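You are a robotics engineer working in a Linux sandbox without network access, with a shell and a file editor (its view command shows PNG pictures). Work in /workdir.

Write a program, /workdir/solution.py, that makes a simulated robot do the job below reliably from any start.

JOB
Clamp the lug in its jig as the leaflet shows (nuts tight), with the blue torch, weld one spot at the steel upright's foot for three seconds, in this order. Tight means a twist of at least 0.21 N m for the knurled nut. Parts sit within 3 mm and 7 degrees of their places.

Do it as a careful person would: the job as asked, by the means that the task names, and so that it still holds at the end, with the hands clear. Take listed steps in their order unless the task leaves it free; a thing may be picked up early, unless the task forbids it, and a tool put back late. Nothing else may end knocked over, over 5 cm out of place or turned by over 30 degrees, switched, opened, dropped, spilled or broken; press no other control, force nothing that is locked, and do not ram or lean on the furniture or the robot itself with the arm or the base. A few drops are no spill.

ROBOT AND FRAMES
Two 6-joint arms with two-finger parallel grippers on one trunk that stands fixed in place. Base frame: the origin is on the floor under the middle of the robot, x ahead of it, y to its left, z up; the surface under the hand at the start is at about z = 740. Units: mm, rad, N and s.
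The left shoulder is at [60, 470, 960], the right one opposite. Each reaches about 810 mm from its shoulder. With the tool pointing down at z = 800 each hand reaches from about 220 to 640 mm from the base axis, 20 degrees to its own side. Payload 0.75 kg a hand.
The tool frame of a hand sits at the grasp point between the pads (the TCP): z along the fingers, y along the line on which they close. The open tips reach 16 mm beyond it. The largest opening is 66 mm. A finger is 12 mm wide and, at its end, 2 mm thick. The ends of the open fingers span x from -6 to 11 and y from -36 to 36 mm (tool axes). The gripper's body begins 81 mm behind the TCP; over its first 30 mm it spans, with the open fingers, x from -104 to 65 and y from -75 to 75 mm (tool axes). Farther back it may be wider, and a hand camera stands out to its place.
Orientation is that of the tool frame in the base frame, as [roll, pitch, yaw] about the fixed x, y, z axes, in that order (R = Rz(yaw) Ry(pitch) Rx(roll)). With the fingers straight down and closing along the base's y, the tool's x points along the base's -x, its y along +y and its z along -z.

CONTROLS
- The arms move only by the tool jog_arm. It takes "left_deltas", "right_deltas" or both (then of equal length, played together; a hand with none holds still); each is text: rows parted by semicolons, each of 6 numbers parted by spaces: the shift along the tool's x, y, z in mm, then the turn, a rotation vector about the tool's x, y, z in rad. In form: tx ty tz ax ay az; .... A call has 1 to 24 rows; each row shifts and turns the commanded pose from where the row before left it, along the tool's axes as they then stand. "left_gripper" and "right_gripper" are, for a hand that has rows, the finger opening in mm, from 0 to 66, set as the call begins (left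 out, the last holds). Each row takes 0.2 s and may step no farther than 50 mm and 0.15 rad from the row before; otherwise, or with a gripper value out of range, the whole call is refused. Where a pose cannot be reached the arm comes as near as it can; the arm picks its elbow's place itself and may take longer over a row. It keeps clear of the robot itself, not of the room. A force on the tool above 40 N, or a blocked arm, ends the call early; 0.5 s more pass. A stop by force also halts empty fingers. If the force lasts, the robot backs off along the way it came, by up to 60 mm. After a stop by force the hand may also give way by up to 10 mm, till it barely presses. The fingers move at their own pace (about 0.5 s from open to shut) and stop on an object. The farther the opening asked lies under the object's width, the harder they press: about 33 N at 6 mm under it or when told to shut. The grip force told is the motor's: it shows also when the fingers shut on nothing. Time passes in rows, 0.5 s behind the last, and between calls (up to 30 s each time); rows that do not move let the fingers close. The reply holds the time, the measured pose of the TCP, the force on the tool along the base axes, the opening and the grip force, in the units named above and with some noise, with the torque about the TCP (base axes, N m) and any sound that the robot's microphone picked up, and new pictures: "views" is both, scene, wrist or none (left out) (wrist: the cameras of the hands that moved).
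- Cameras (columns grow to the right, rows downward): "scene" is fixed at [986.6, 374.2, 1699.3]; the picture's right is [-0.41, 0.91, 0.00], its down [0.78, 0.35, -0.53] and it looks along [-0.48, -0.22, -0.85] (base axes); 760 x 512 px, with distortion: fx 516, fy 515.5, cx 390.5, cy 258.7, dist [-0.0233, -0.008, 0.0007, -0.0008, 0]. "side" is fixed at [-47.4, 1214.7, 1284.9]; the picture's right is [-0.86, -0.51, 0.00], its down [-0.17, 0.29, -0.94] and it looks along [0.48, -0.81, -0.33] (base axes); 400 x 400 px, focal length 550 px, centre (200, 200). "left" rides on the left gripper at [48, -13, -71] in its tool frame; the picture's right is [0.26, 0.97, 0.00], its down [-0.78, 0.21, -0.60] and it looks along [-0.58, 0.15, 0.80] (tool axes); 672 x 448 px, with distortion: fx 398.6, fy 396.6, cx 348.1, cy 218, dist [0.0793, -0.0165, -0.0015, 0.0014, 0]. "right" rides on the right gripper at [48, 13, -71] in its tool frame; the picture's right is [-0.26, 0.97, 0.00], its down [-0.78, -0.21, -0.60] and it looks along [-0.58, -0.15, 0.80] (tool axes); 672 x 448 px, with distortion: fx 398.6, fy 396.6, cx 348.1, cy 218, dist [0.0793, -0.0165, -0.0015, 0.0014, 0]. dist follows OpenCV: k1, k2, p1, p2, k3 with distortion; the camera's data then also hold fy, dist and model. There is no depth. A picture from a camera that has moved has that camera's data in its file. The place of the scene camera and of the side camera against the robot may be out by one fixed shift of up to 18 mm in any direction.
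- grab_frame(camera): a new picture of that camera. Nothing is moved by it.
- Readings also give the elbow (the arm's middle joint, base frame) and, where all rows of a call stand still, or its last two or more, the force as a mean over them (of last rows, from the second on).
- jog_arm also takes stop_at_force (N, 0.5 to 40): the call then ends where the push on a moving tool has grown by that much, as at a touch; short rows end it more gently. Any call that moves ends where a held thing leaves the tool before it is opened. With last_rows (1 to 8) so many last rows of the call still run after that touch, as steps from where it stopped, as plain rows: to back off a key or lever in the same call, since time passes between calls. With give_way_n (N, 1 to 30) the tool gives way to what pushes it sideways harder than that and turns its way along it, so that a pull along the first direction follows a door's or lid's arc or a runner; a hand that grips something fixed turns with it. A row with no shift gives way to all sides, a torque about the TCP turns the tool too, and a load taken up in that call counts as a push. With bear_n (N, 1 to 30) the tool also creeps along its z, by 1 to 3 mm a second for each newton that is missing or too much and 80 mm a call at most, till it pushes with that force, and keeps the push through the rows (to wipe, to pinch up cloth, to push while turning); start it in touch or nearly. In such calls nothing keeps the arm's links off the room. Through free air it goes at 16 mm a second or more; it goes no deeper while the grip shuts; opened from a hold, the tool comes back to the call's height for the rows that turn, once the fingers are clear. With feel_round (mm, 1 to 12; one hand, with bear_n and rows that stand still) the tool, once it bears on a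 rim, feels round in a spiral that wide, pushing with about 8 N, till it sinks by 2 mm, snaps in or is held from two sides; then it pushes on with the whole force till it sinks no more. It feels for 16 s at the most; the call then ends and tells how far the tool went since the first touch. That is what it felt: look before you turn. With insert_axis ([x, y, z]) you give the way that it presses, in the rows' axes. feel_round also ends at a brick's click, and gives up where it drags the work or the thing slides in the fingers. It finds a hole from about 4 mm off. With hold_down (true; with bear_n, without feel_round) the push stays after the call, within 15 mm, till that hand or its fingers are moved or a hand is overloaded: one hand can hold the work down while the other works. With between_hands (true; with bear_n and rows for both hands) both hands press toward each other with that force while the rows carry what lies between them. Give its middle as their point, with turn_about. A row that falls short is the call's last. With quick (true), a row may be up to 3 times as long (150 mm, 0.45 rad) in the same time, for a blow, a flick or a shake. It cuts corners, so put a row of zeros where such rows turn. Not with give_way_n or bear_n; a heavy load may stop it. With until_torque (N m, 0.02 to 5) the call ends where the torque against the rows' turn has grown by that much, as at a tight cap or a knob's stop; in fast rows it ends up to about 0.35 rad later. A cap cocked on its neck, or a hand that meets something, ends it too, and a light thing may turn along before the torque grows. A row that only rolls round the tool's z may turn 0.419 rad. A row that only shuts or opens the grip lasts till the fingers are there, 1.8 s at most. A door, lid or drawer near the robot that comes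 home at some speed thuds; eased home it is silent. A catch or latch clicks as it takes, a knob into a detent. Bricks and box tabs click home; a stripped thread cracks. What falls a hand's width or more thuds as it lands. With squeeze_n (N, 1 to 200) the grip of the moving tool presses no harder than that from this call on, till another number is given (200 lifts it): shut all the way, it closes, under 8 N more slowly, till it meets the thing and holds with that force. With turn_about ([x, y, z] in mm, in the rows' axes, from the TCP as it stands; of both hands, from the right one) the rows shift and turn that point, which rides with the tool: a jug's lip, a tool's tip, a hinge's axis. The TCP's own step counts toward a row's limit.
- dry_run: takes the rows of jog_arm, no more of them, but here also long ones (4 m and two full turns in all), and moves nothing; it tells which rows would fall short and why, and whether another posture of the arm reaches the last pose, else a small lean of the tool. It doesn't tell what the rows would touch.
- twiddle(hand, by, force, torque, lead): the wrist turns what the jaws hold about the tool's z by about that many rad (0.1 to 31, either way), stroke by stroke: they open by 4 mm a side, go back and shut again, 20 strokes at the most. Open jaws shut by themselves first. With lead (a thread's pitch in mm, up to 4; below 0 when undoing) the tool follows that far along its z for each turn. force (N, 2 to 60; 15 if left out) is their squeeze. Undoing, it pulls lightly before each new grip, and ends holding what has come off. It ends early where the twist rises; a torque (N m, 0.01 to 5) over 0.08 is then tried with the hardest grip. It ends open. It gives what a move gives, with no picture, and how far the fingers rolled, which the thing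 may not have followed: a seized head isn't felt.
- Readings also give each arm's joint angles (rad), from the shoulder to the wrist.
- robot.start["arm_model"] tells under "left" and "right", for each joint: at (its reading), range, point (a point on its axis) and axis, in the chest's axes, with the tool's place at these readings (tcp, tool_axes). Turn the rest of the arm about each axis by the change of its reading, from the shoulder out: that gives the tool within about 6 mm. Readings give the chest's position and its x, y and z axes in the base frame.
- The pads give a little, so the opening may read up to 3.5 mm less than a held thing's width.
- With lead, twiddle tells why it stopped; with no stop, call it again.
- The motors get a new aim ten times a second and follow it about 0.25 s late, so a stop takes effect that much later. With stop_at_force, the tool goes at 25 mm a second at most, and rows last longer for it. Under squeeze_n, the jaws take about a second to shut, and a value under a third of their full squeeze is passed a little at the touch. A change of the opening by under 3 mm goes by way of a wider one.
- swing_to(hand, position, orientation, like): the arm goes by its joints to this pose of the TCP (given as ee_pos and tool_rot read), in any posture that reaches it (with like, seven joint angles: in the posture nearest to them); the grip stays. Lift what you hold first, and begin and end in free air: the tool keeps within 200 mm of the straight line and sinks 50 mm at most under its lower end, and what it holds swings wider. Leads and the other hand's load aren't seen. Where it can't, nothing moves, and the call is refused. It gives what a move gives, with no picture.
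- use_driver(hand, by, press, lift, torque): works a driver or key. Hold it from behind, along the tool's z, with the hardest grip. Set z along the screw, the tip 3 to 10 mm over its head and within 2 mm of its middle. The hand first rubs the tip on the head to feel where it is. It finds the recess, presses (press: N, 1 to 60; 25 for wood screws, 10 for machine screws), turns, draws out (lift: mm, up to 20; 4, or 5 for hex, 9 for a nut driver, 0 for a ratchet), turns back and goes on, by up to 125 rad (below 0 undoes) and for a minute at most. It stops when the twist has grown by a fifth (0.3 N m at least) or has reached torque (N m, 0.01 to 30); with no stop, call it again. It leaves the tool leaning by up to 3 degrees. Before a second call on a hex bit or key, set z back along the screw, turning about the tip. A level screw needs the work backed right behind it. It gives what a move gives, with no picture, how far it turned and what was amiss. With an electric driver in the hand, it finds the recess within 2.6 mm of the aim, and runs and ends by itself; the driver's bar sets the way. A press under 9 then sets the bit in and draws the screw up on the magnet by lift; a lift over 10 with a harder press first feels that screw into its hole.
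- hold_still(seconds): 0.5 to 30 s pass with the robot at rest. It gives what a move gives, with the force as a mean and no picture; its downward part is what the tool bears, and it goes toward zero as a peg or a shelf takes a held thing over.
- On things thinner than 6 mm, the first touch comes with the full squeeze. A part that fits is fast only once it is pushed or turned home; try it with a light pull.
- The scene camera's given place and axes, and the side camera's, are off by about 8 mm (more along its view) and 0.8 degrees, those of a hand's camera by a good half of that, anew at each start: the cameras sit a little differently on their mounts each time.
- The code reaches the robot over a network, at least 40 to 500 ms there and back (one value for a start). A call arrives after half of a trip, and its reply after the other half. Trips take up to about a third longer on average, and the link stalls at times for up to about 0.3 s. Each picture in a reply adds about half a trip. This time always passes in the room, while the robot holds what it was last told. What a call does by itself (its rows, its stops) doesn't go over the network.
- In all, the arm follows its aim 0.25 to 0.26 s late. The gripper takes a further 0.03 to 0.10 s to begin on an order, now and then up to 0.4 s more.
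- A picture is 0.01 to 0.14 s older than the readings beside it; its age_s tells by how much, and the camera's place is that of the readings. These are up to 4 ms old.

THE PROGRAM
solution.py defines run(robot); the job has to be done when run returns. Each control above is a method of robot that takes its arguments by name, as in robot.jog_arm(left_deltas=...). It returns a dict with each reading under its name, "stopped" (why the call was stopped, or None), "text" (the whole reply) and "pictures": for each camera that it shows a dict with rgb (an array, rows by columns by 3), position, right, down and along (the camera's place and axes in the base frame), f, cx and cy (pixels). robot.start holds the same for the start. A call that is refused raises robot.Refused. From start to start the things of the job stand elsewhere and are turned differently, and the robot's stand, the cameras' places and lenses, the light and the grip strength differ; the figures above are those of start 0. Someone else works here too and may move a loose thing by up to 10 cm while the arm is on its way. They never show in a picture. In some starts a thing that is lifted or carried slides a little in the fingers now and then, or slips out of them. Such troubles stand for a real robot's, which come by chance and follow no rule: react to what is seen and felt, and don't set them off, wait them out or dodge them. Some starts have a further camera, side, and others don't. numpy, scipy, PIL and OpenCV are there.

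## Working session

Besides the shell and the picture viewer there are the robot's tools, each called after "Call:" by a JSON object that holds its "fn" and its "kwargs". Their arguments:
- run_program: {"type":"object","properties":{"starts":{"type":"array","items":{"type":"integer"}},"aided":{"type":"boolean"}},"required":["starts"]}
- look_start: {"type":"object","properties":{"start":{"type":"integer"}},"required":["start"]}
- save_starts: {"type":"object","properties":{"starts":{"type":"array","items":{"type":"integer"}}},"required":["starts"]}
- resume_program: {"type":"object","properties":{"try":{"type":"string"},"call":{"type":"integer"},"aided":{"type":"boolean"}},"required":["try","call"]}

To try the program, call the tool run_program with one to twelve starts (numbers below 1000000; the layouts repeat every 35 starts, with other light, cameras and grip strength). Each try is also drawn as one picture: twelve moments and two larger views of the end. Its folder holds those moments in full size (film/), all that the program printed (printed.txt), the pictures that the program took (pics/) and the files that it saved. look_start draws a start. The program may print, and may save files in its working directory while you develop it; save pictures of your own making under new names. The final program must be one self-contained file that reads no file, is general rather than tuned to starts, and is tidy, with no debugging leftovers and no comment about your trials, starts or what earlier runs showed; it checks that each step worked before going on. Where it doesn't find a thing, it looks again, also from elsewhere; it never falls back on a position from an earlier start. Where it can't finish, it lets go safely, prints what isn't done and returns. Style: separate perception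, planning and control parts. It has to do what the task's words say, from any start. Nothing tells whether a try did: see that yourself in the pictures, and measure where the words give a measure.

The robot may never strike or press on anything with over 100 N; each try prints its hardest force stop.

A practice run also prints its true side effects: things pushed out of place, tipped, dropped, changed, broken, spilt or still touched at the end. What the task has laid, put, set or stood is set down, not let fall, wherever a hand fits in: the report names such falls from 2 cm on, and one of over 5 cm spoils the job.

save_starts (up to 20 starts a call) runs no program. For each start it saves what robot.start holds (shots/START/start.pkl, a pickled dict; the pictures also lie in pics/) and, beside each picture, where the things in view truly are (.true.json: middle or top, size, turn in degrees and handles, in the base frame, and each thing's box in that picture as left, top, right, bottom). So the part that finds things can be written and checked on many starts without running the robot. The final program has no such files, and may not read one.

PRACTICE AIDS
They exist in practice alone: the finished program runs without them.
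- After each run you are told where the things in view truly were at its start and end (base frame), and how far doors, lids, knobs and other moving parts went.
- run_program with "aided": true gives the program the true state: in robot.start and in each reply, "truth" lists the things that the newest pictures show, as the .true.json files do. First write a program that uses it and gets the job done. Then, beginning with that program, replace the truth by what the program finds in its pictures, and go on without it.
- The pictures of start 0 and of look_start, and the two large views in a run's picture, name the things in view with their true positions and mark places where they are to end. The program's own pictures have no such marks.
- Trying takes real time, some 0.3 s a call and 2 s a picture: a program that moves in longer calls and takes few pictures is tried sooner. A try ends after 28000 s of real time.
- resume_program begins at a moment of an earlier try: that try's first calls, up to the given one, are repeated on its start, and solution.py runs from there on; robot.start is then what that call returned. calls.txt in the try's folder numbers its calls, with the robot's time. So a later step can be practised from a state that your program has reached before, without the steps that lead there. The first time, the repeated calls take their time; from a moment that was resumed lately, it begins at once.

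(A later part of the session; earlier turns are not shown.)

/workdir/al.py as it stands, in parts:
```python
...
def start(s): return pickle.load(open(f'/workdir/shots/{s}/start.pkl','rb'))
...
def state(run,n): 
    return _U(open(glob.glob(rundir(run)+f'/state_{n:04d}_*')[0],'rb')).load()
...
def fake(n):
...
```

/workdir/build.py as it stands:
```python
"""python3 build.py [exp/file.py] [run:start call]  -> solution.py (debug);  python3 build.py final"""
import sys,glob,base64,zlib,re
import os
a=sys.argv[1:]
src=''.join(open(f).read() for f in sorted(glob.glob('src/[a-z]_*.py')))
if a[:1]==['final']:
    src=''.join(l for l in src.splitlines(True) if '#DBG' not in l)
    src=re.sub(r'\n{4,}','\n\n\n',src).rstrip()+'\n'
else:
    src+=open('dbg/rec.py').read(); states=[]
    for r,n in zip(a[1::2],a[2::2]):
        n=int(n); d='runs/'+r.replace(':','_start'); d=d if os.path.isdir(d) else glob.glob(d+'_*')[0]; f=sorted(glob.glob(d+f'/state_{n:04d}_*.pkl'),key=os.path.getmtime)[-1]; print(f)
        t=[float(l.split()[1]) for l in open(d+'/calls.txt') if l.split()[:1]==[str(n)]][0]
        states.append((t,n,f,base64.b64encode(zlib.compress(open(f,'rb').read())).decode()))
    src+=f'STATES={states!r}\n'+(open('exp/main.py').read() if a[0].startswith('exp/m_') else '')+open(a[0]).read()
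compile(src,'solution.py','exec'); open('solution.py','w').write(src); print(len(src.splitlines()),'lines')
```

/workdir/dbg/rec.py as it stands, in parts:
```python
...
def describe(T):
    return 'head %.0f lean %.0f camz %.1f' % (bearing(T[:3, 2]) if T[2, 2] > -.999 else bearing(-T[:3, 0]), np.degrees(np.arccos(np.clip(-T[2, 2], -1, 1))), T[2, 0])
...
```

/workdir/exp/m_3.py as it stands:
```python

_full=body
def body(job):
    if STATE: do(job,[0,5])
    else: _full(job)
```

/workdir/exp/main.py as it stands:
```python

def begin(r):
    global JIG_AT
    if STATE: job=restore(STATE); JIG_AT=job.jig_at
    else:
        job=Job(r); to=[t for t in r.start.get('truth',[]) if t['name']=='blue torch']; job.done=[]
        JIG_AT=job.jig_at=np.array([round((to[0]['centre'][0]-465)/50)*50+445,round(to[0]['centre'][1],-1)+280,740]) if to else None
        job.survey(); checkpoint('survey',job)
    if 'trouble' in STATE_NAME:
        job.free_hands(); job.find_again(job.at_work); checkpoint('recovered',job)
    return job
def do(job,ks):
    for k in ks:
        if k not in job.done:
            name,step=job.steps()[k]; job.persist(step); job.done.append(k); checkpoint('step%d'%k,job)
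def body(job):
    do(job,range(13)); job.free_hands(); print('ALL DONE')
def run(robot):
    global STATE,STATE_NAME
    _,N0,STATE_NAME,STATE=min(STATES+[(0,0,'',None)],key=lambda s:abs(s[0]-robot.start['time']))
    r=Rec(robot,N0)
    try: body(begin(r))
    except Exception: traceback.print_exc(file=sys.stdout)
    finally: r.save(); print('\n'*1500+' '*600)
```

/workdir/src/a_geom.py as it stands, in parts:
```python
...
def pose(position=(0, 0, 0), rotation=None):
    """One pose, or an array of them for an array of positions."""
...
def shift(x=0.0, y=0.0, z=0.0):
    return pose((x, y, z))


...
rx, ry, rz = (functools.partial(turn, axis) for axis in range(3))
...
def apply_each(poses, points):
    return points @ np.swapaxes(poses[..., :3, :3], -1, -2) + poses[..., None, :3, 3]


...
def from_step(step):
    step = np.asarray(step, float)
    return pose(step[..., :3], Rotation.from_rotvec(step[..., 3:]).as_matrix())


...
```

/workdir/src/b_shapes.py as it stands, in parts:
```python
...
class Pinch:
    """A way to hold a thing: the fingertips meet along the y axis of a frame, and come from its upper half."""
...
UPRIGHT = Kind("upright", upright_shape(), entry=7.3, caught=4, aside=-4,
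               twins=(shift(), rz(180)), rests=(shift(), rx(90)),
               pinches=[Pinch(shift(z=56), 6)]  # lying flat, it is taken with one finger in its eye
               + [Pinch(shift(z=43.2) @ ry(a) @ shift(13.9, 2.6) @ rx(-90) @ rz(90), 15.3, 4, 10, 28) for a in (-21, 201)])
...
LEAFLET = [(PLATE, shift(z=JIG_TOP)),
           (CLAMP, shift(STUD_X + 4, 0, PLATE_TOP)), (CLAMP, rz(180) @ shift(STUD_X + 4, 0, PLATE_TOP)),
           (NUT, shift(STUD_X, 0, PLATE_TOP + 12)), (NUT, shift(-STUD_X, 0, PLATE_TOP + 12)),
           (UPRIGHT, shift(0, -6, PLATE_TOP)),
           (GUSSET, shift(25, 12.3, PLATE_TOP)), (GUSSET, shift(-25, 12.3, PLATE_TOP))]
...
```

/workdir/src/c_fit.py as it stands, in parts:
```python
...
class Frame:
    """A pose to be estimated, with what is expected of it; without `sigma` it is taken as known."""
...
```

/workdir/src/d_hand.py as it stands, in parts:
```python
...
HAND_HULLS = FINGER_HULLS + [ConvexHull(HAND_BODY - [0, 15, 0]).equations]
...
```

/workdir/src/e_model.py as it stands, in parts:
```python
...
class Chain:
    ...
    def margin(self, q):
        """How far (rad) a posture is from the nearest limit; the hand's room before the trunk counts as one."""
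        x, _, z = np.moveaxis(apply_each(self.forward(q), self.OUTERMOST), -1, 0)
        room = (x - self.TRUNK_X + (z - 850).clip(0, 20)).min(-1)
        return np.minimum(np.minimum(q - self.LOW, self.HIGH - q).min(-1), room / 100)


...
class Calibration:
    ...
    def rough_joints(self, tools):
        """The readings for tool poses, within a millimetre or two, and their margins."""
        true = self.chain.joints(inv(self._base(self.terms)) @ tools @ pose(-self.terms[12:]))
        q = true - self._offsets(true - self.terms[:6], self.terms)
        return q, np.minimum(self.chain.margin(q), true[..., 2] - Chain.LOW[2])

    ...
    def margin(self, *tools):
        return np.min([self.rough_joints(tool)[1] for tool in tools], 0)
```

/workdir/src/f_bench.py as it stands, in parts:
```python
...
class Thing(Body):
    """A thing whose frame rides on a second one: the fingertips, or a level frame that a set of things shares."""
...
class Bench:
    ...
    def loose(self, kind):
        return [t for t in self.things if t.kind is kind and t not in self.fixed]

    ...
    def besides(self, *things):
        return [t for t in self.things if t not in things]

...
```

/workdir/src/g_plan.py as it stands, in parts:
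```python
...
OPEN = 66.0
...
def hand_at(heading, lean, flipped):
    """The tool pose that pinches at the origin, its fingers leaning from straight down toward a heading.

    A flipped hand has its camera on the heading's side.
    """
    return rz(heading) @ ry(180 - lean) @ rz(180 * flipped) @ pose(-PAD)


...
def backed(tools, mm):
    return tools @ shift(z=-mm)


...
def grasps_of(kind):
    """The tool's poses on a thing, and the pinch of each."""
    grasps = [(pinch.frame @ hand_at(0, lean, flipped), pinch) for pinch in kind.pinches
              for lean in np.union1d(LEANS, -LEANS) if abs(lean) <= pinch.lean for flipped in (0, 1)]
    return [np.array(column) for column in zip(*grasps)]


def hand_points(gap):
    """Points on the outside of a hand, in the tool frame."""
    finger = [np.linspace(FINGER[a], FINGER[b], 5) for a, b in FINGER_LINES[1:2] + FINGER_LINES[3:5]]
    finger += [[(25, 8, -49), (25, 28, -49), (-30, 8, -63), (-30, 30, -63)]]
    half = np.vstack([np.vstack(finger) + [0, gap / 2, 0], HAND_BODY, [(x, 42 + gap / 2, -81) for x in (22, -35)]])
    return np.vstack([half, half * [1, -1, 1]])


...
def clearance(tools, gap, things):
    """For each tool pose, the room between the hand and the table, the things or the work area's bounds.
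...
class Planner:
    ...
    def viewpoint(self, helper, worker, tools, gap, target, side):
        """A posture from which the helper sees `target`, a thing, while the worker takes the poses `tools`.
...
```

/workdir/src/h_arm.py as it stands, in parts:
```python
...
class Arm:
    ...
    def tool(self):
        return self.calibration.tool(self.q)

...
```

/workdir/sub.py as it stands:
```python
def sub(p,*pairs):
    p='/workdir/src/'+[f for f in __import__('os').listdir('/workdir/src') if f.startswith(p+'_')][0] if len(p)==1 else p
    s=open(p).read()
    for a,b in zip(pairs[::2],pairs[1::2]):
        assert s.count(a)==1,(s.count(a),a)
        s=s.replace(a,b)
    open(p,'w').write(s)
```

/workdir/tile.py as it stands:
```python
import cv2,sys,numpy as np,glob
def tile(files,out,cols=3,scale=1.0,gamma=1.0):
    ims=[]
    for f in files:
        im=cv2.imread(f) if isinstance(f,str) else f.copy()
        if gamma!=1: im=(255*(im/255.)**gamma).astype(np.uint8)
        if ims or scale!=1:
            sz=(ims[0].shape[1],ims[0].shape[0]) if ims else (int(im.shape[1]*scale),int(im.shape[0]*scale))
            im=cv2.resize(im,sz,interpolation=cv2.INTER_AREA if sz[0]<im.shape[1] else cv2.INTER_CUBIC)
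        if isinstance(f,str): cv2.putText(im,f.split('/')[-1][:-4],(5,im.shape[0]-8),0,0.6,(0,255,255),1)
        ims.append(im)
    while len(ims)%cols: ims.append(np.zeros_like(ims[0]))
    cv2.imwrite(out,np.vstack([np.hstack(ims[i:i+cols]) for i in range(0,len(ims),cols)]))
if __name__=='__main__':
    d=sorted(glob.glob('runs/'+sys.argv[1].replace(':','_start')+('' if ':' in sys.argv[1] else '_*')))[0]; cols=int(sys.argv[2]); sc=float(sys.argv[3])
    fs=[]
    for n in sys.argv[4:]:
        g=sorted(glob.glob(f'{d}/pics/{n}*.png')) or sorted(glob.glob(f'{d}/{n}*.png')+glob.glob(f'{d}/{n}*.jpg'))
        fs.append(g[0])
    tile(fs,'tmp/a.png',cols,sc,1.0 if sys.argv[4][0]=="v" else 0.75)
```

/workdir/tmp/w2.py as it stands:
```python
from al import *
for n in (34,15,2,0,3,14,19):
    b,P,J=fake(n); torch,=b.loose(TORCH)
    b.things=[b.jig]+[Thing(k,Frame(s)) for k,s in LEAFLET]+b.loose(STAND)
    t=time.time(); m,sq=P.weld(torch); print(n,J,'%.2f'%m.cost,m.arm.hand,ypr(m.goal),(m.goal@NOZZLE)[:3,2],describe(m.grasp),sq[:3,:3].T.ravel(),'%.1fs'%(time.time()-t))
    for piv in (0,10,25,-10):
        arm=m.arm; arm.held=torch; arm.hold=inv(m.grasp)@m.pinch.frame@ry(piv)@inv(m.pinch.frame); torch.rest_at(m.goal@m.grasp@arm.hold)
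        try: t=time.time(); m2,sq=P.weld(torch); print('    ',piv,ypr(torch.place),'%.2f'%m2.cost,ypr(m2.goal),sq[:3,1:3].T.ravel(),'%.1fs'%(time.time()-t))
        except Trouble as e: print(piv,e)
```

View /workdir/tmp/a.png

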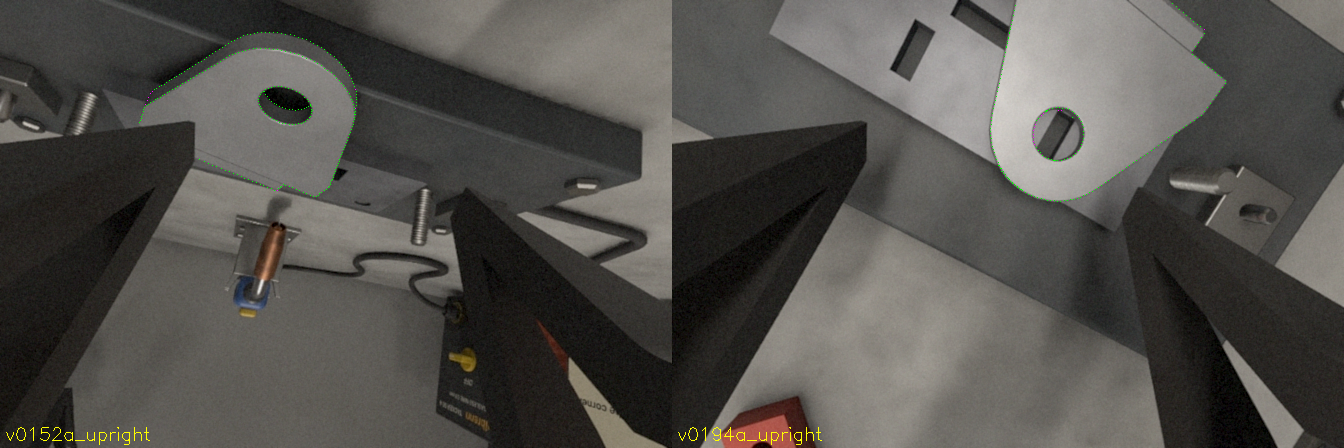

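```bash
cd /workdir; cat > tmp/u.py <<'EOF'
from al import *
print(np.array(start(0)['arm_model']['left']['range']))
for n in (34,2,3,14):
    b,P,J=fake(n); things=[b.jig]+[Thing(k,Frame(s)) for k,s in LEAFLET[:5]]
    seat=LEAFLET[5][1]; print(n,J)
    for a in (-21,201,-90,-55,235):
      for lean in (-10,0,10):
        for fl in (0,1):
          g=shift(z=43.2) @ ry(a) @ shift(13.9, 0.5) @ rx(-90) @ rz(90)@hand_at(0,lean,fl)
          for tw in UPRIGHT.twins:
            T=seat@tw@g
            for arm in P.arms:
                q,m=arm.calibration.rough_joints(T); c=clearance(T,26,things)
                if m>-0.8 and c>-5 and T[1,2]*(1 if arm.hand=='right' else -1)>0: print('  ',a,lean,fl,arm.hand,describe(T),q,'%.2f %.1f'%(m,c))
EOF
python3 - < tmp/u.py | head -90
```

```text
[[-3.05  3.05]
 [-1.82  1.22]
 [ 0.    0.  ]
 [ 0.03  3.11]
 [-3.05  3.05]
 [-1.83  2.2 ]
 [-3.05  3.05]]
34 [445.  20. 740.]
   -21 0 1 left head -90 lean 90 camz -0.9 [-0.55  1.23  1.28 -2.03  1.26  2.95] -0.13 3.6
   -21 0 1 right head 90 lean 90 camz -0.9 [ 0.63  1.22  1.3   2.1   1.23 -2.26] -0.20 3.6
   -21 10 1 left head -86 lean 81 camz -0.9 [-0.57  1.12  1.38 -2.    1.07  2.93] -0.10 15.6
   -21 10 1 right head 94 lean 81 camz -0.9 [ 0.62  1.16  1.28  1.91  1.1  -2.1 ] -0.01 19.9
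   201 -10 0 left head -94 lean 81 camz -0.9 [-0.57  1.12  1.37 -1.88  1.14  2.15] 0.02 15.6
   201 -10 0 right head 86 lean 81 camz -0.9 [ 0.62  1.15  1.3   2.03  1.02 -2.89] -0.13 19.9
   201 0 0 left head -90 lean 90 camz -0.9 [-0.57  1.19  1.38 -2.07  1.28  2.29] -0.17 3.6
   201 0 0 right head 90 lean 90 camz -0.9 [ 0.6   1.26  1.2   2.06  1.21 -2.92] -0.16 3.6
   -90 -10 0 left head -100 lean 90 camz 0.0 [-0.52  1.27  1.15 -1.84  1.34  0.88] 0.06 10.6
   -90 -10 0 right head 80 lean 90 camz 0.0 [0.67 1.17 1.42 2.33 1.16 1.96] -0.43 20.8
   -90 -10 1 left head -100 lean 90 camz -0.0 [-0.53  1.26  1.18 -1.85  1.34 -2.24] 0.05 17.0
   -90 -10 1 right head 80 lean 90 camz -0.0 [ 0.66  1.18  1.4   2.32  1.16 -1.16] -0.42 21.0
   -90 0 0 left head -90 lean 90 camz -0.0 [-0.56  1.2   1.33 -2.04  1.26  1.03] -0.14 18.9
   -90 0 0 right head 90 lean 90 camz -0.0 [0.61 1.22 1.28 2.08 1.22 2.12] -0.18 21.4
   -90 0 1 left head -90 lean 90 camz -0.0 [-0.56  1.19  1.36 -2.05  1.27 -2.09] -0.15 18.9
   -90 0 1 right head 90 lean 90 camz -0.0 [ 0.61  1.23  1.25  2.07  1.21 -1.  ] -0.17 21.4
   -90 10 0 left head -80 lean 90 camz -0.0 [-0.61  1.15  1.48 -2.28  1.21  1.19] -0.38 17.0
   -90 10 0 right head 100 lean 90 camz -0.0 [0.58 1.29 1.09 1.87 1.3  2.29] 0.03 21.0
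   -90 10 1 left head -80 lean 90 camz -0.0 [-0.62  1.14  1.5  -2.3   1.22 -1.94] -0.40 13.8
   -90 10 1 right head 100 lean 90 camz -0.0 [ 0.57  1.31  1.06  1.86  1.3  -0.84] 0.04 10.6
   -55 -10 1 left head -98 lean 96 camz -0.6 [-0.53  1.32  1.13 -1.93  1.41 -2.81] -0.03 0.6
   -55 -10 1 right head 82 lean 96 camz -0.6 [ 0.66  1.24  1.37  2.34  1.28 -1.8 ] -0.44 6.9
   -55 0 1 left head -90 lean 90 camz -0.6 [-0.55  1.21  1.32 -2.04  1.26 -2.72] -0.14 11.1
   -55 0 1 right head 90 lean 90 camz -0.6 [ 0.62  1.22  1.29  2.09  1.22 -1.64] -0.19 13.9
   -55 10 0 left head -82 lean 84 camz 0.6 [-0.59  1.12  1.44 -2.17  1.11  0.5 ] -0.27 0.9
   -55 10 0 right head 98 lean 84 camz 0.6 [0.59 1.22 1.19 1.85 1.2  1.67] 0.05 0.9
   -55 10 1 left head -82 lean 84 camz -0.6 [-0.6   1.1   1.46 -2.18  1.11 -2.64] -0.28 19.7
   -55 10 1 right head 98 lean 84 camz -0.6 [ 0.59  1.22  1.17  1.84  1.2  -1.45] 0.06 20.9
   235 -10 0 left head -98 lean 84 camz -0.6 [-0.54  1.19  1.25 -1.81  1.24  1.49] 0.09 19.7
   235 -10 0 right head 82 lean 84 camz -0.6 [0.65 1.13 1.38 2.21 1.05 2.66] -0.31 20.9
   235 -10 1 left head -98 lean 84 camz 0.6 [-0.54  1.19  1.27 -1.82  1.24 -1.63] 0.08 0.9
   235 -10 1 right head 82 lean 84 camz 0.6 [ 0.64  1.15  1.36  2.2   1.05 -0.47] -0.30 0.9
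   235 0 0 left head -90 lean 90 camz -0.6 [-0.57  1.19  1.37 -2.06  1.27  1.67] -0.16 11.1
   235 0 0 right head 90 lean 90 camz -0.6 [0.6  1.24 1.24 2.07 1.21 2.76] -0.17 13.9
   235 10 0 left head -82 lean 96 camz -0.6 [-0.61  1.21  1.45 -2.3   1.34  1.82] -0.40 0.6
   235 10 0 right head 98 lean 96 camz -0.6 [0.57 1.36 1.04 1.96 1.36 2.85] -0.06 6.9
2 [445. -80. 740.]
   -21 0 1 left head -90 lean 90 camz -0.9 [-0.71  1.38  0.92 -2.09  1.06  2.81] -0.19 3.6
   -21 0 1 right head 90 lean 90 camz -0.9 [ 0.43  1.14  1.55  1.96  1.39 -2.35] -0.06 3.6
   -21 10 1 left head -86 lean 81 camz -0.9 [-0.73  1.26  1.03 -2.04  0.88  2.77] -0.14 15.6
   -21 10 1 right head 94 lean 81 camz -0.9 [ 0.42  1.06  1.53  1.8   1.25 -2.23] 0.10 19.9
   201 -10 0 left head -94 lean 81 camz -0.9 [-0.73  1.27  1.02 -1.92  0.97  1.97] -0.02 15.6
   201 -10 0 right head 86 lean 81 camz -0.9 [ 0.42  1.06  1.54  1.92  1.18 -3.  ] -0.02 19.9
   201 0 0 left head -90 lean 90 camz -0.9 [-0.74  1.33  1.04 -2.15  1.08  2.15] -0.25 3.6
   201 0 0 right head 90 lean 90 camz -0.9 [ 0.4   1.17  1.45  1.93  1.37 -3.02] -0.03 3.6
   -90 -10 0 left head -100 lean 90 camz 0.0 [-0.68  1.44  0.75 -1.88  1.16  0.68] -0.00 10.6
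   -90 -10 0 right head 80 lean 90 camz 0.0 [0.47 1.09 1.66 2.17 1.34 1.89] -0.27 20.8
   -90 -10 1 left head -100 lean 90 camz -0.0 [-0.69  1.42  0.79 -1.9   1.17 -2.43] 0.00 17.0
   -90 -10 1 right head 80 lean 90 camz -0.0 [ 0.46  1.09  1.64  2.16  1.33 -1.23] -0.26 21.0
   -90 0 0 left head -90 lean 90 camz -0.0 [-0.72  1.34  0.98 -2.11  1.07  0.89] -0.21 18.9
   -90 0 0 right head 90 lean 90 camz -0.0 [0.42 1.13 1.52 1.94 1.38 2.02] -0.04 21.4
   -90 0 1 left head -90 lean 90 camz -0.0 [-0.73  1.33  1.01 -2.13  1.07 -2.23] -0.23 18.9
   -90 0 1 right head 90 lean 90 camz -0.0 [ 0.41  1.14  1.49  1.94  1.38 -1.1 ] -0.04 21.4
   -90 10 0 left head -80 lean 90 camz -0.0 [-0.78  1.27  1.14 -2.38  1.    1.09] -0.48 17.0
   -90 10 0 right head 100 lean 90 camz -0.0 [0.39 1.19 1.35 1.75 1.45 2.16] 0.15 21.0
   -90 10 1 left head -80 lean 90 camz -0.0 [-0.79  1.27  1.16 -2.4   1.   -2.03] -0.50 13.8
   -90 10 1 right head 100 lean 90 camz -0.0 [ 0.39  1.2   1.32  1.75  1.45 -0.96] 0.15 10.6
   -55 -10 1 left head -98 lean 96 camz -0.6 [-0.69  1.49  0.73 -2.    1.21 -2.99] -0.10 0.6
   -55 -10 1 right head 82 lean 96 camz -0.6 [ 0.46  1.16  1.61  2.17  1.46 -1.87] -0.27 6.9
   -55 0 1 left head -90 lean 90 camz -0.6 [-0.72  1.35  0.97 -2.11  1.07 -2.87] -0.21 11.1
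   -55 0 1 right head 90 lean 90 camz -0.6 [ 0.42  1.13  1.53  1.95  1.38 -1.74] -0.05 13.9
   -55 10 0 left head -82 lean 84 camz 0.6 [-0.76  1.25  1.11 -2.23  0.9   0.38] -0.33 0.9
   -55 10 0 right head 98 lean 84 camz 0.6 [0.4  1.12 1.44 1.73 1.35 1.54] 0.17 0.9
   -55 10 1 left head -82 lean 84 camz -0.6 [-0.76  1.24  1.13 -2.25  0.9  -2.76] -0.35 19.7
   -55 10 1 right head 98 lean 84 camz -0.6 [ 0.4   1.12  1.42  1.73  1.34 -1.58] 0.17 20.9
   235 -10 0 left head -98 lean 84 camz -0.6 [-0.7   1.35  0.88 -1.85  1.07  1.3 ] 0.05 19.7
   235 -10 0 right head 82 lean 84 camz -0.6 [0.45 1.05 1.63 2.07 1.22 2.58] -0.17 20.9
   235 -10 1 left head -98 lean 84 camz 0.6 [-0.7   1.34  0.91 -1.86  1.08 -1.82] 0.04 0.9
   235 -10 1 right head 82 lean 84 camz 0.6 [ 0.44  1.06  1.61  2.06  1.22 -0.55] -0.16 0.9
   235 0 0 left head -90 lean 90 camz -0.6 [-0.73  1.32  1.02 -2.13  1.07  1.53] -0.23 11.1
   235 0 0 right head 90 lean 90 camz -0.6 [0.41 1.15 1.48 1.93 1.37 2.66] -0.03 13.9
   235 10 0 left head -82 lean 96 camz -0.6 [-0.78  1.33  1.11 -2.41  1.12  1.73] -0.51 0.6
   235 10 0 right head 98 lean 96 camz -0.6 [0.39 1.26 1.31 1.83 1.52 2.73] 0.07 6.9
3 [495. -30. 740.]
   -21 0 1 left head -90 lean 90 camz -0.9 [-0.58  1.41  0.85 -1.96  1.13  2.71] -0.06 3.6
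   -21 0 1 right head 90 lean 90 camz -0.9 [ 0.48  1.26  1.22  1.96  1.28 -2.16] -0.06 3.6
   -21 10 1 left head -86 lean 81 camz -0.9 [-0.6   1.29  0.97 -1.9   0.96  2.68] 0.00 15.6
   -21 10 1 right head 94 lean 81 camz -0.9 [ 0.47  1.2   1.19  1.76  1.17 -2.02] 0.14 19.9
   201 -10 0 left head -94 lean 81 camz -0.9 [-0.6   1.3   0.96 -1.79  1.06  1.9 ] 0.11 15.6
   201 -10 0 right head 86 lean 81 camz -0.9 [ 0.48  1.19  1.2   1.87  1.09 -2.79] 0.03 19.9
   201 0 0 left head -90 lean 90 camz -0.9 [-0.6   1.35  0.99 -2.02  1.15  2.07] -0.12 3.6
   201 0 0 right head 90 lean 90 camz -0.9 [ 0.46  1.31  1.09  1.92  1.27 -2.82] -0.02 3.6
```

```bash
cd /workdir; cat > tmp/e.py <<'EOF'
from sub import sub
sub('b','''    lean: float = 90.0  # how far they may lean about that axis
''','''    lean: float = 90.0  # how far they may lean about that axis
    level: bool = False  # whether the hand has to work level to set the thing upright
''','''               + [Pinch(shift(z=43.2) @ ry(a) @ shift(13.9, 2.6) @ rx(-90) @ rz(90), 15.3, 4, 10, 28) for a in (-21, 201)])''',
'''               + [Pinch(shift(z=43.2) @ ry(angle) @ shift(0, 0.4, 13.9) @ rx(-90), 15.3, 4, spare=10, lean=10, level=True)
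                  for angle in (0, -35, 35, -69, 69)])''')
sub('e','-1.9, 0.22','-2.3, 0.22','2.6, 1.9, 2.15','2.6, 2.3, 2.15')
sub('g','things=None, tilt=0.37)','things=None, tilt=0.1)',
'''        apt = (tools[..., 2, 2] < -0.4) & (abs(tools[..., 2, 1]) < tilt)
''','''        apt = (tools[..., 2, 2] < -0.4) & (abs(tools[..., 2, 1]) < tilt)
        apt |= (tools[..., 2, 2] < 0.05) & [pinch.level for pinch in pinches]
''','''    good = (margins > 0.12) & (apply_each(tools, hand_points(OPEN))[..., 2].min(1) > floor)
''','''    good = (margins > 0.12) & (abs(postures[:, 3]) < 1.75) & (apply_each(tools, hand_points(OPEN))[..., 2].min(1) > floor)
''')
sub('h','''        """A fine move on from the last one: the wrist, which has the least play, does the sideways part."""''',
'''        """A fine move on from the last one. Where it can, the wrist, which has the least play, does the sideways part."""''',
'''        swung = pose(wrist) @ from_step([0, 0, 0, -sideways[1] / lever, sideways[0] / lever, 0]) @ pose(-wrist) @ tool
''','''        swung = shift(*sideways) @ tool
        if lever < -90:
            swung = pose(wrist) @ from_step([0, 0, 0, -sideways[1] / lever, sideways[0] / lever, 0]) @ pose(-wrist) @ tool
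''')
sub('j','''            posture = self.planner.viewpoint(helper, arm, [tool, arm.tool, backed(tool, 35)], OPEN,
                                             Thing(kind, Frame(shift(z=kind.entry) @ move.goal)), tool[:3, 1])
''','''            posture = self.planner.viewpoint(helper, arm, [tool, arm.tool, backed(tool, 35)],
                                             Thing(kind, Frame(shift(z=kind.entry) @ move.goal)))
''')
sub('g','def viewpoint(self, helper, worker, tools, gap, target, side):','def viewpoint(self, helper, worker, tools, target):',
'''        It should look along `side`, as the worker's own camera can't.
        """
''','''        It should look from the worker's side, as the worker's own camera can't.
        """
        side = tools[0][:3, 0 if abs(tools[0][2, 1]) > 0.7 else 1]
''','rough_joints(np.array(tools))[0], gap)','rough_joints(np.array(tools))[0], OPEN)','tools[0], gap, HAND_HULLS','tools[0], OPEN, HAND_HULLS')
EOF
python3 - < tmp/e.py; python3 - < tmp/w2.py | grep -v '^ '; python3 build.py exp/m_3.py 028:10 188
```

```text
34 [445.  20. 740.] 0.26 right [75.  5. 20.] [-0.07  0.69 -0.72] head 0 lean 15 camz -0.3 [-0.98  0.17  0.02 -0.    0.1  -0.99 -0.17 -0.98 -0.1 ] 1.0s
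15 [445. -30. 740.] 0.36 right [70. 15. 15.] [ 0.    0.54 -0.84] head 0 lean 15 camz -0.3 [-0.98  0.17  0.02 -0.    0.1  -0.99 -0.17 -0.98 -0.1 ] 1.1s
2 [445. -80. 740.] 0.84 right [60. 10.  5.] [ 0.23  0.53 -0.82] head 0 lean 15 camz -0.3 [-0.98  0.17  0.04 -0.    0.21 -0.98 -0.17 -0.96 -0.2 ] 1.3s
0 [495.  20. 740.] 0.27 right [70.  5. 15.] [ 0.05  0.67 -0.74] head 0 lean 15 camz -0.3 [-0.98  0.17  0.02 -0.    0.1  -0.99 -0.17 -0.98 -0.1 ] 1.1s
3 [495. -30. 740.] 0.55 right [55. 10.  5.] [ 0.28  0.51 -0.82] head 0 lean 30 camz 0.5 [-1.   -0.09 -0.02 -0.    0.21 -0.98  0.09 -0.97 -0.21] 1.3s
14 [545.  20. 740.] 0.46 right [60. 10. 10.] [ 0.18  0.56 -0.81] head 0 lean 15 camz 0.3 [-1.   -0.09 -0.01 -0.    0.1  -0.99  0.09 -0.99 -0.1 ] 1.3s
19 [545. -80. 740.] 1.28 right [45. 10. 10.] [ 0.32  0.49 -0.81] head 0 lean 15 camz -0.3 [-1.   -0.09 -0.01 -0.    0.1  -0.99  0.09 -0.99 -0.1 ] 1.0s
runs/028_start10/state_0188_recovered.pkl
2261 lines
```

Call:
{"fn": "resume_program", "kwargs": {"try": "028_start10", "call": 188, "aided": true}}

```text
start 10: the program ran to its end; ended at 471 s after 12 calls; force stops 0; side effects: none; picture: runs/029_start10/film.png
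truly, at the start (base frame, mm): slotted plate middle [511.0, 381.0, 764.0], turned -117.0 degrees; steel upright middle [623.0, 391.0, 785.0], turned -27.0 degrees; gusset middle [597.0, 337.0, 771.0], turned -117.0 degrees; strap clamp middle [490.0, 146.0, 746.0], turned -47.0 degrees; gusset middle [569.0, 284.0, 771.0], turned -117.0 degrees; strap clamp middle [656.0, 155.0, 746.0], turned 14.0 degrees; knurled nut middle [343.0, -355.0, 749.0], turned 151.0 degrees; knurled nut middle [357.0, -493.0, 749.0], turned -8.0 degrees; blue torch middle [515.0, -311.0, 796.0], turned -90.0 degrees; blue torch trigger middle [515.0, -310.0, 835.0], slid to -0.0 (shut 0.0, open 5.0); slotted board middle [556.0, 359.0, 750.0], turned -117.0 degrees
truly, at the end (base frame, mm): slotted plate middle [495.0, -30.0, 764.0], turned 0.0 degrees; steel upright middle [469.0, -34.0, 771.0], turned -4.0 degrees; gusset middle [597.0, 338.0, 771.0], turned -117.0 degrees; strap clamp middle [490.0, 146.0, 746.0], turned -47.0 degrees; gusset middle [569.0, 284.0, 771.0], turned -117.0 degrees; strap clamp middle [656.0, 155.0, 746.0], turned 14.0 degrees; knurled nut middle [343.0, -355.0, 749.0], turned 151.0 degrees; knurled nut middle [357.0, -493.0, 749.0], turned -8.0 degrees; blue torch middle [515.0, -311.0, 796.0], turned -90.0 degrees; blue torch trigger middle [515.0, -310.0, 835.0], slid to -0.0 (shut 0.0, open 5.0); slotted board middle [556.0, 359.0, 750.0], turned -117.0 degrees; blue torch hose middle [669.0, -461.0, 756.0]
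truly, parts that move: blue torch trigger slides from 0 (shut) to 5 (open) mm: -0 at the start, -0 to -0 on the way, -0 at the end
  if step(whim=0.3 * len(troubles)):
       ~~~~^^^^^^^^^^^^^^^^^^^^^^^^^^
  File "solution.py", line 1919, in install
    move = self.planner.next_move(self.bench.loose(kind), seat, whim)
  File "solution.py", line 1447, in next_move
    raise Trouble(f"no hand can bring the {kind.name} to its seat")
<run_path>.Trouble: no hand can bring the upright to its seat
calls 200 pics 1 wait 12 total 20
```

```bash
cd /workdir; W=170 ./pr 029:10 | head -70
```

```text
188 TROUBLE no hand can bring the upright to its seat
== checkpoint trouble call 188 t=2
== checkpoint recovered call 194 t=9
194 TROUBLE no hand can bring the upright to its seat
== checkpoint trouble call 194 t=11
== checkpoint recovered call 196 t=12
196 TROUBLE no hand can bring the upright to its seat
== checkpoint trouble call 196 t=14
== checkpoint recovered call 198 t=15
198 TROUBLE no hand can bring the upright to its seat
== checkpoint trouble call 198 t=17
== checkpoint recovered call 200 t=19
200 TROUBLE no hand can bring the upright to its seat
== checkpoint trouble call 200 t=20
Traceback (most recent call last):
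 File "solution.py", line 2254, in run
 try: body(begin(r))
 File "solution.py", line 2260, in body
 if STATE: do(job,[0,5])
 File "solution.py", line 2247, in do
 name,step=job.steps()[k]; job.persist(step); job.done.append(k); checkpoint(step%d%k,job)
 File "solution.py", line 2136, in persist
 if step(whim=0.3 * len(troubles)):
 File "solution.py", line 1919, in install
 move = self.planner.next_move(self.bench.loose(kind), seat, whim)
 File "solution.py", line 1447, in next_move
 raise Trouble(f"no hand can bring the {kind.name} to its seat")
<run_path>.Trouble: no hand can bring the upright to its seat
calls 200 pics 1 wait 12 total 20
```

```bash
cd /workdir; cat > tmp/u.py <<'EOF'
from al import *
job=state('028:10',188); P=job.planner; up,=job.bench.loose(UPRIGHT); others=job.bench.besides(up); seat=LEAFLET[5][1]
grasps,pinches=grasps_of(UPRIGHT)
for g,p in zip(grasps,pinches):
    row=[]
    for pl in (up.place,seat):
        for tw in UPRIGHT.twins:
            T=pl@tw@g
            if T[2,2]<0.2: row.append('%s m %s c %.1f'%(describe(T),np.array([a.calibration.margin(T) for a in job.arms]),clearance(T,25,others)))
    print(UPRIGHT.pinches.index(p),' | '.join(row)) if p.level else 0
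EOF
python3 - < tmp/u.py; python3 build.py exp/main.py
```

```text
1 head -6 lean 10 camz 0.2 m [-0.05 -0.16] c -0.9 | head -100 lean 90 camz 0.0 m [-0.07 -0.52] c 10.6 | head 80 lean 90 camz 0.0 m [-0.26  0.09] c 2.8
1 head -6 lean 10 camz -0.2 m [-0.16 -0.16] c -1.6 | head -100 lean 90 camz -0.0 m [-0.04 -0.53] c 17.1 | head 80 lean 90 camz -0.0 m [-0.26  0.1 ] c 3.3
1 head 176 lean 0 camz 0.0 m [-0.16 -0.16] c -0.7 | head -90 lean 90 camz -0.0 m [ 0.06 -0.4 ] c 19.4 | head 90 lean 90 camz -0.0 m [-0.39  0.16] c -4.0
1 head -4 lean 0 camz -0.0 m [-0.16 -0.16] c -0.8 | head -90 lean 90 camz -0.0 m [ 0.08 -0.41] c 19.4 | head 90 lean 90 camz -0.0 m [-0.39  0.14] c 0.9
1 head 177 lean 10 camz -0.2 m [-0.16 -0.16] c -1.5 | head -80 lean 90 camz -0.0 m [ 0.12 -0.27] c 17.1 | head 100 lean 90 camz -0.0 m [-0.51  0.06] c 3.7
1 head 177 lean 10 camz 0.2 m [-0.16 -0.16] c -0.8 | head -80 lean 90 camz -0.0 m [ 0.1  -0.28] c 14.0 | head 100 lean 90 camz -0.0 m [-0.51  0.04] c -1.5
2 head -40 lean 10 camz 0.2 m [ 0.04 -0.16] c -0.9 | head -98 lean 84 camz -0.6 m [ 0.04 -0.47] c 20.2 | head 82 lean 84 camz -0.6 m [-0.25  0.22] c 0.8
2 head -40 lean 10 camz -0.2 m [-0.11 -0.16] c -1.6 | head -98 lean 84 camz 0.6 m [ 0.05 -0.47] c 0.9 | head 82 lean 84 camz 0.6 m [-0.24  0.23] c -5.1
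2 head 141 lean 0 camz 0.0 m [-0.16 -0.16] c -0.7 | head -90 lean 90 camz -0.6 m [ 0.08 -0.41] c 11.1 | head 90 lean 90 camz -0.6 m [-0.38  0.14] c -13.5
2 head -39 lean 0 camz -0.0 m [-0.16 -0.16] c -0.8 | head -90 lean 90 camz 0.6 m [ 0.09 -0.41] c -13.0 | head 90 lean 90 camz 0.6 m [-0.38  0.12] c -13.0
2 head 141 lean 10 camz -0.2 m [-0.16 -0.16] c -1.5 | head -82 lean 96 camz -0.6 m [ 0.08 -0.33] c 0.6 | head 98 lean 96 camz -0.6 m [-0.52 -0.  ] c -4.6
2 head 141 lean 10 camz 0.2 m [-0.16 -0.16] c -0.8 | head -82 lean 96 camz 0.6 m [ 0.06 -0.33] c -25.0 | head 98 lean 96 camz 0.6 m [-0.51 -0.03] c -25.0
3 head 28 lean 10 camz 0.2 m [-0.16  0.17] c -0.8 | head -98 lean 96 camz 0.6 m [-0.15 -0.53] c -25.0 | head 82 lean 96 camz 0.6 m [-0.32  0.05] c -25.0
3 head 28 lean 10 camz -0.2 m [-0.16  0.14] c -1.6 | head -98 lean 96 camz -0.6 m [-0.12 -0.53] c 0.6 | head 82 lean 96 camz -0.6 m [-0.31  0.07] c 0.2
3 head -149 lean 0 camz 0.0 m [-0.16 -0.16] c -0.8 | head -90 lean 90 camz 0.6 m [ 0.03 -0.39] c -13.0 | head 90 lean 90 camz 0.6 m [-0.4   0.16] c -13.0
3 head 31 lean 0 camz -0.0 m [-0.16 -0.16] c -0.8 | head -90 lean 90 camz -0.6 m [ 0.02 -0.4 ] c 11.1 | head 90 lean 90 camz -0.6 m [-0.39  0.16] c -0.3
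3 head -147 lean 10 camz -0.2 m [-0.16 -0.16] c -1.6 | head -82 lean 84 camz 0.6 m [ 0.16 -0.26] c 0.9 | head 98 lean 84 camz 0.6 m [-0.45  0.15] c 0.8
3 head -147 lean 10 camz 0.2 m [-0.16 -0.16] c -0.8 | head -82 lean 84 camz -0.6 m [ 0.13 -0.26] c 20.2 | head 98 lean 84 camz -0.6 m [-0.45  0.14] c -5.1
4 head -72 lean 10 camz 0.2 m [-0.16 -0.16] c -0.9 | head -94 lean 81 camz -0.9 m [ 0.13 -0.39] c 15.5 | head 86 lean 81 camz -0.9 m [-0.27  0.2 ] c -7.9
4 head -72 lean 10 camz -0.2 m [-0.16 -0.16] c -1.6 | head -94 lean 81 camz 0.9 m [ 0.13 -0.39] c -28.7 | head 86 lean 81 camz 0.9 m [-0.27  0.21] c -28.7
4 head 107 lean 0 camz 0.0 m [-0.16 -0.16] c -0.7 | head -90 lean 90 camz -0.9 m [ 0.08 -0.41] c 3.6 | head 90 lean 90 camz -0.9 m [-0.38  0.11] c -12.1
4 head -73 lean 0 camz -0.0 m [-0.16 -0.16] c -0.8 | head -90 lean 90 camz 0.9 m [ 0.07 -0.41] c -51.4 | head 90 lean 90 camz 0.9 m [-0.37  0.09] c -51.4
4 head 106 lean 10 camz -0.2 m [-0.16 -0.16] c -1.5 | head -86 lean 99 camz -0.9 m [ 0.01 -0.41] c -15.1 | head 94 lean 99 camz -0.9 m [-0.47 -0.03] c -11.4
4 head 106 lean 10 camz 0.2 m [-0.16 -0.16] c -0.8 | head -86 lean 99 camz 0.9 m [-0.   -0.41] c -70.8 | head 94 lean 99 camz 0.9 m [-0.46 -0.05] c -70.8
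5 head 62 lean 10 camz 0.2 m [-0.16  0.22] c -1.0 | head -94 lean 99 camz 0.9 m [-0.16 -0.48] c -70.8 | head 86 lean 99 camz 0.9 m [-0.4   0.08] c -70.8
5 head 62 lean 10 camz -0.2 m [-0.16  0.19] c -1.7 | head -94 lean 99 camz -0.9 m [-0.13 -0.48] c -10.9 | head 86 lean 99 camz -0.9 m [-0.39  0.09] c -10.9
5 head -115 lean 0 camz -0.0 m [-0.16 -0.16] c -1.0 | head -90 lean 90 camz 0.9 m [-0.   -0.39] c -51.4 | head 90 lean 90 camz 0.9 m [-0.4   0.15] c -51.4
5 head 65 lean 0 camz 0.0 m [-0.16 -0.16] c -1.0 | head -90 lean 90 camz -0.9 m [ 0.02 -0.39] c 3.6 | head 90 lean 90 camz -0.9 m [-0.4   0.16] c 3.6
5 head -113 lean 10 camz -0.2 m [-0.16 -0.16] c -1.8 | head -86 lean 81 camz 0.9 m [ 0.12 -0.28] c -28.7 | head 94 lean 81 camz 0.9 m [-0.37  0.21] c -28.7
5 head -113 lean 10 camz 0.2 m [-0.16 -0.16] c -1.0 | head -86 lean 81 camz -0.9 m [ 0.14 -0.29] c 15.5 | head 94 lean 81 camz -0.9 m [-0.37  0.22] c -7.8
2256 lines
```

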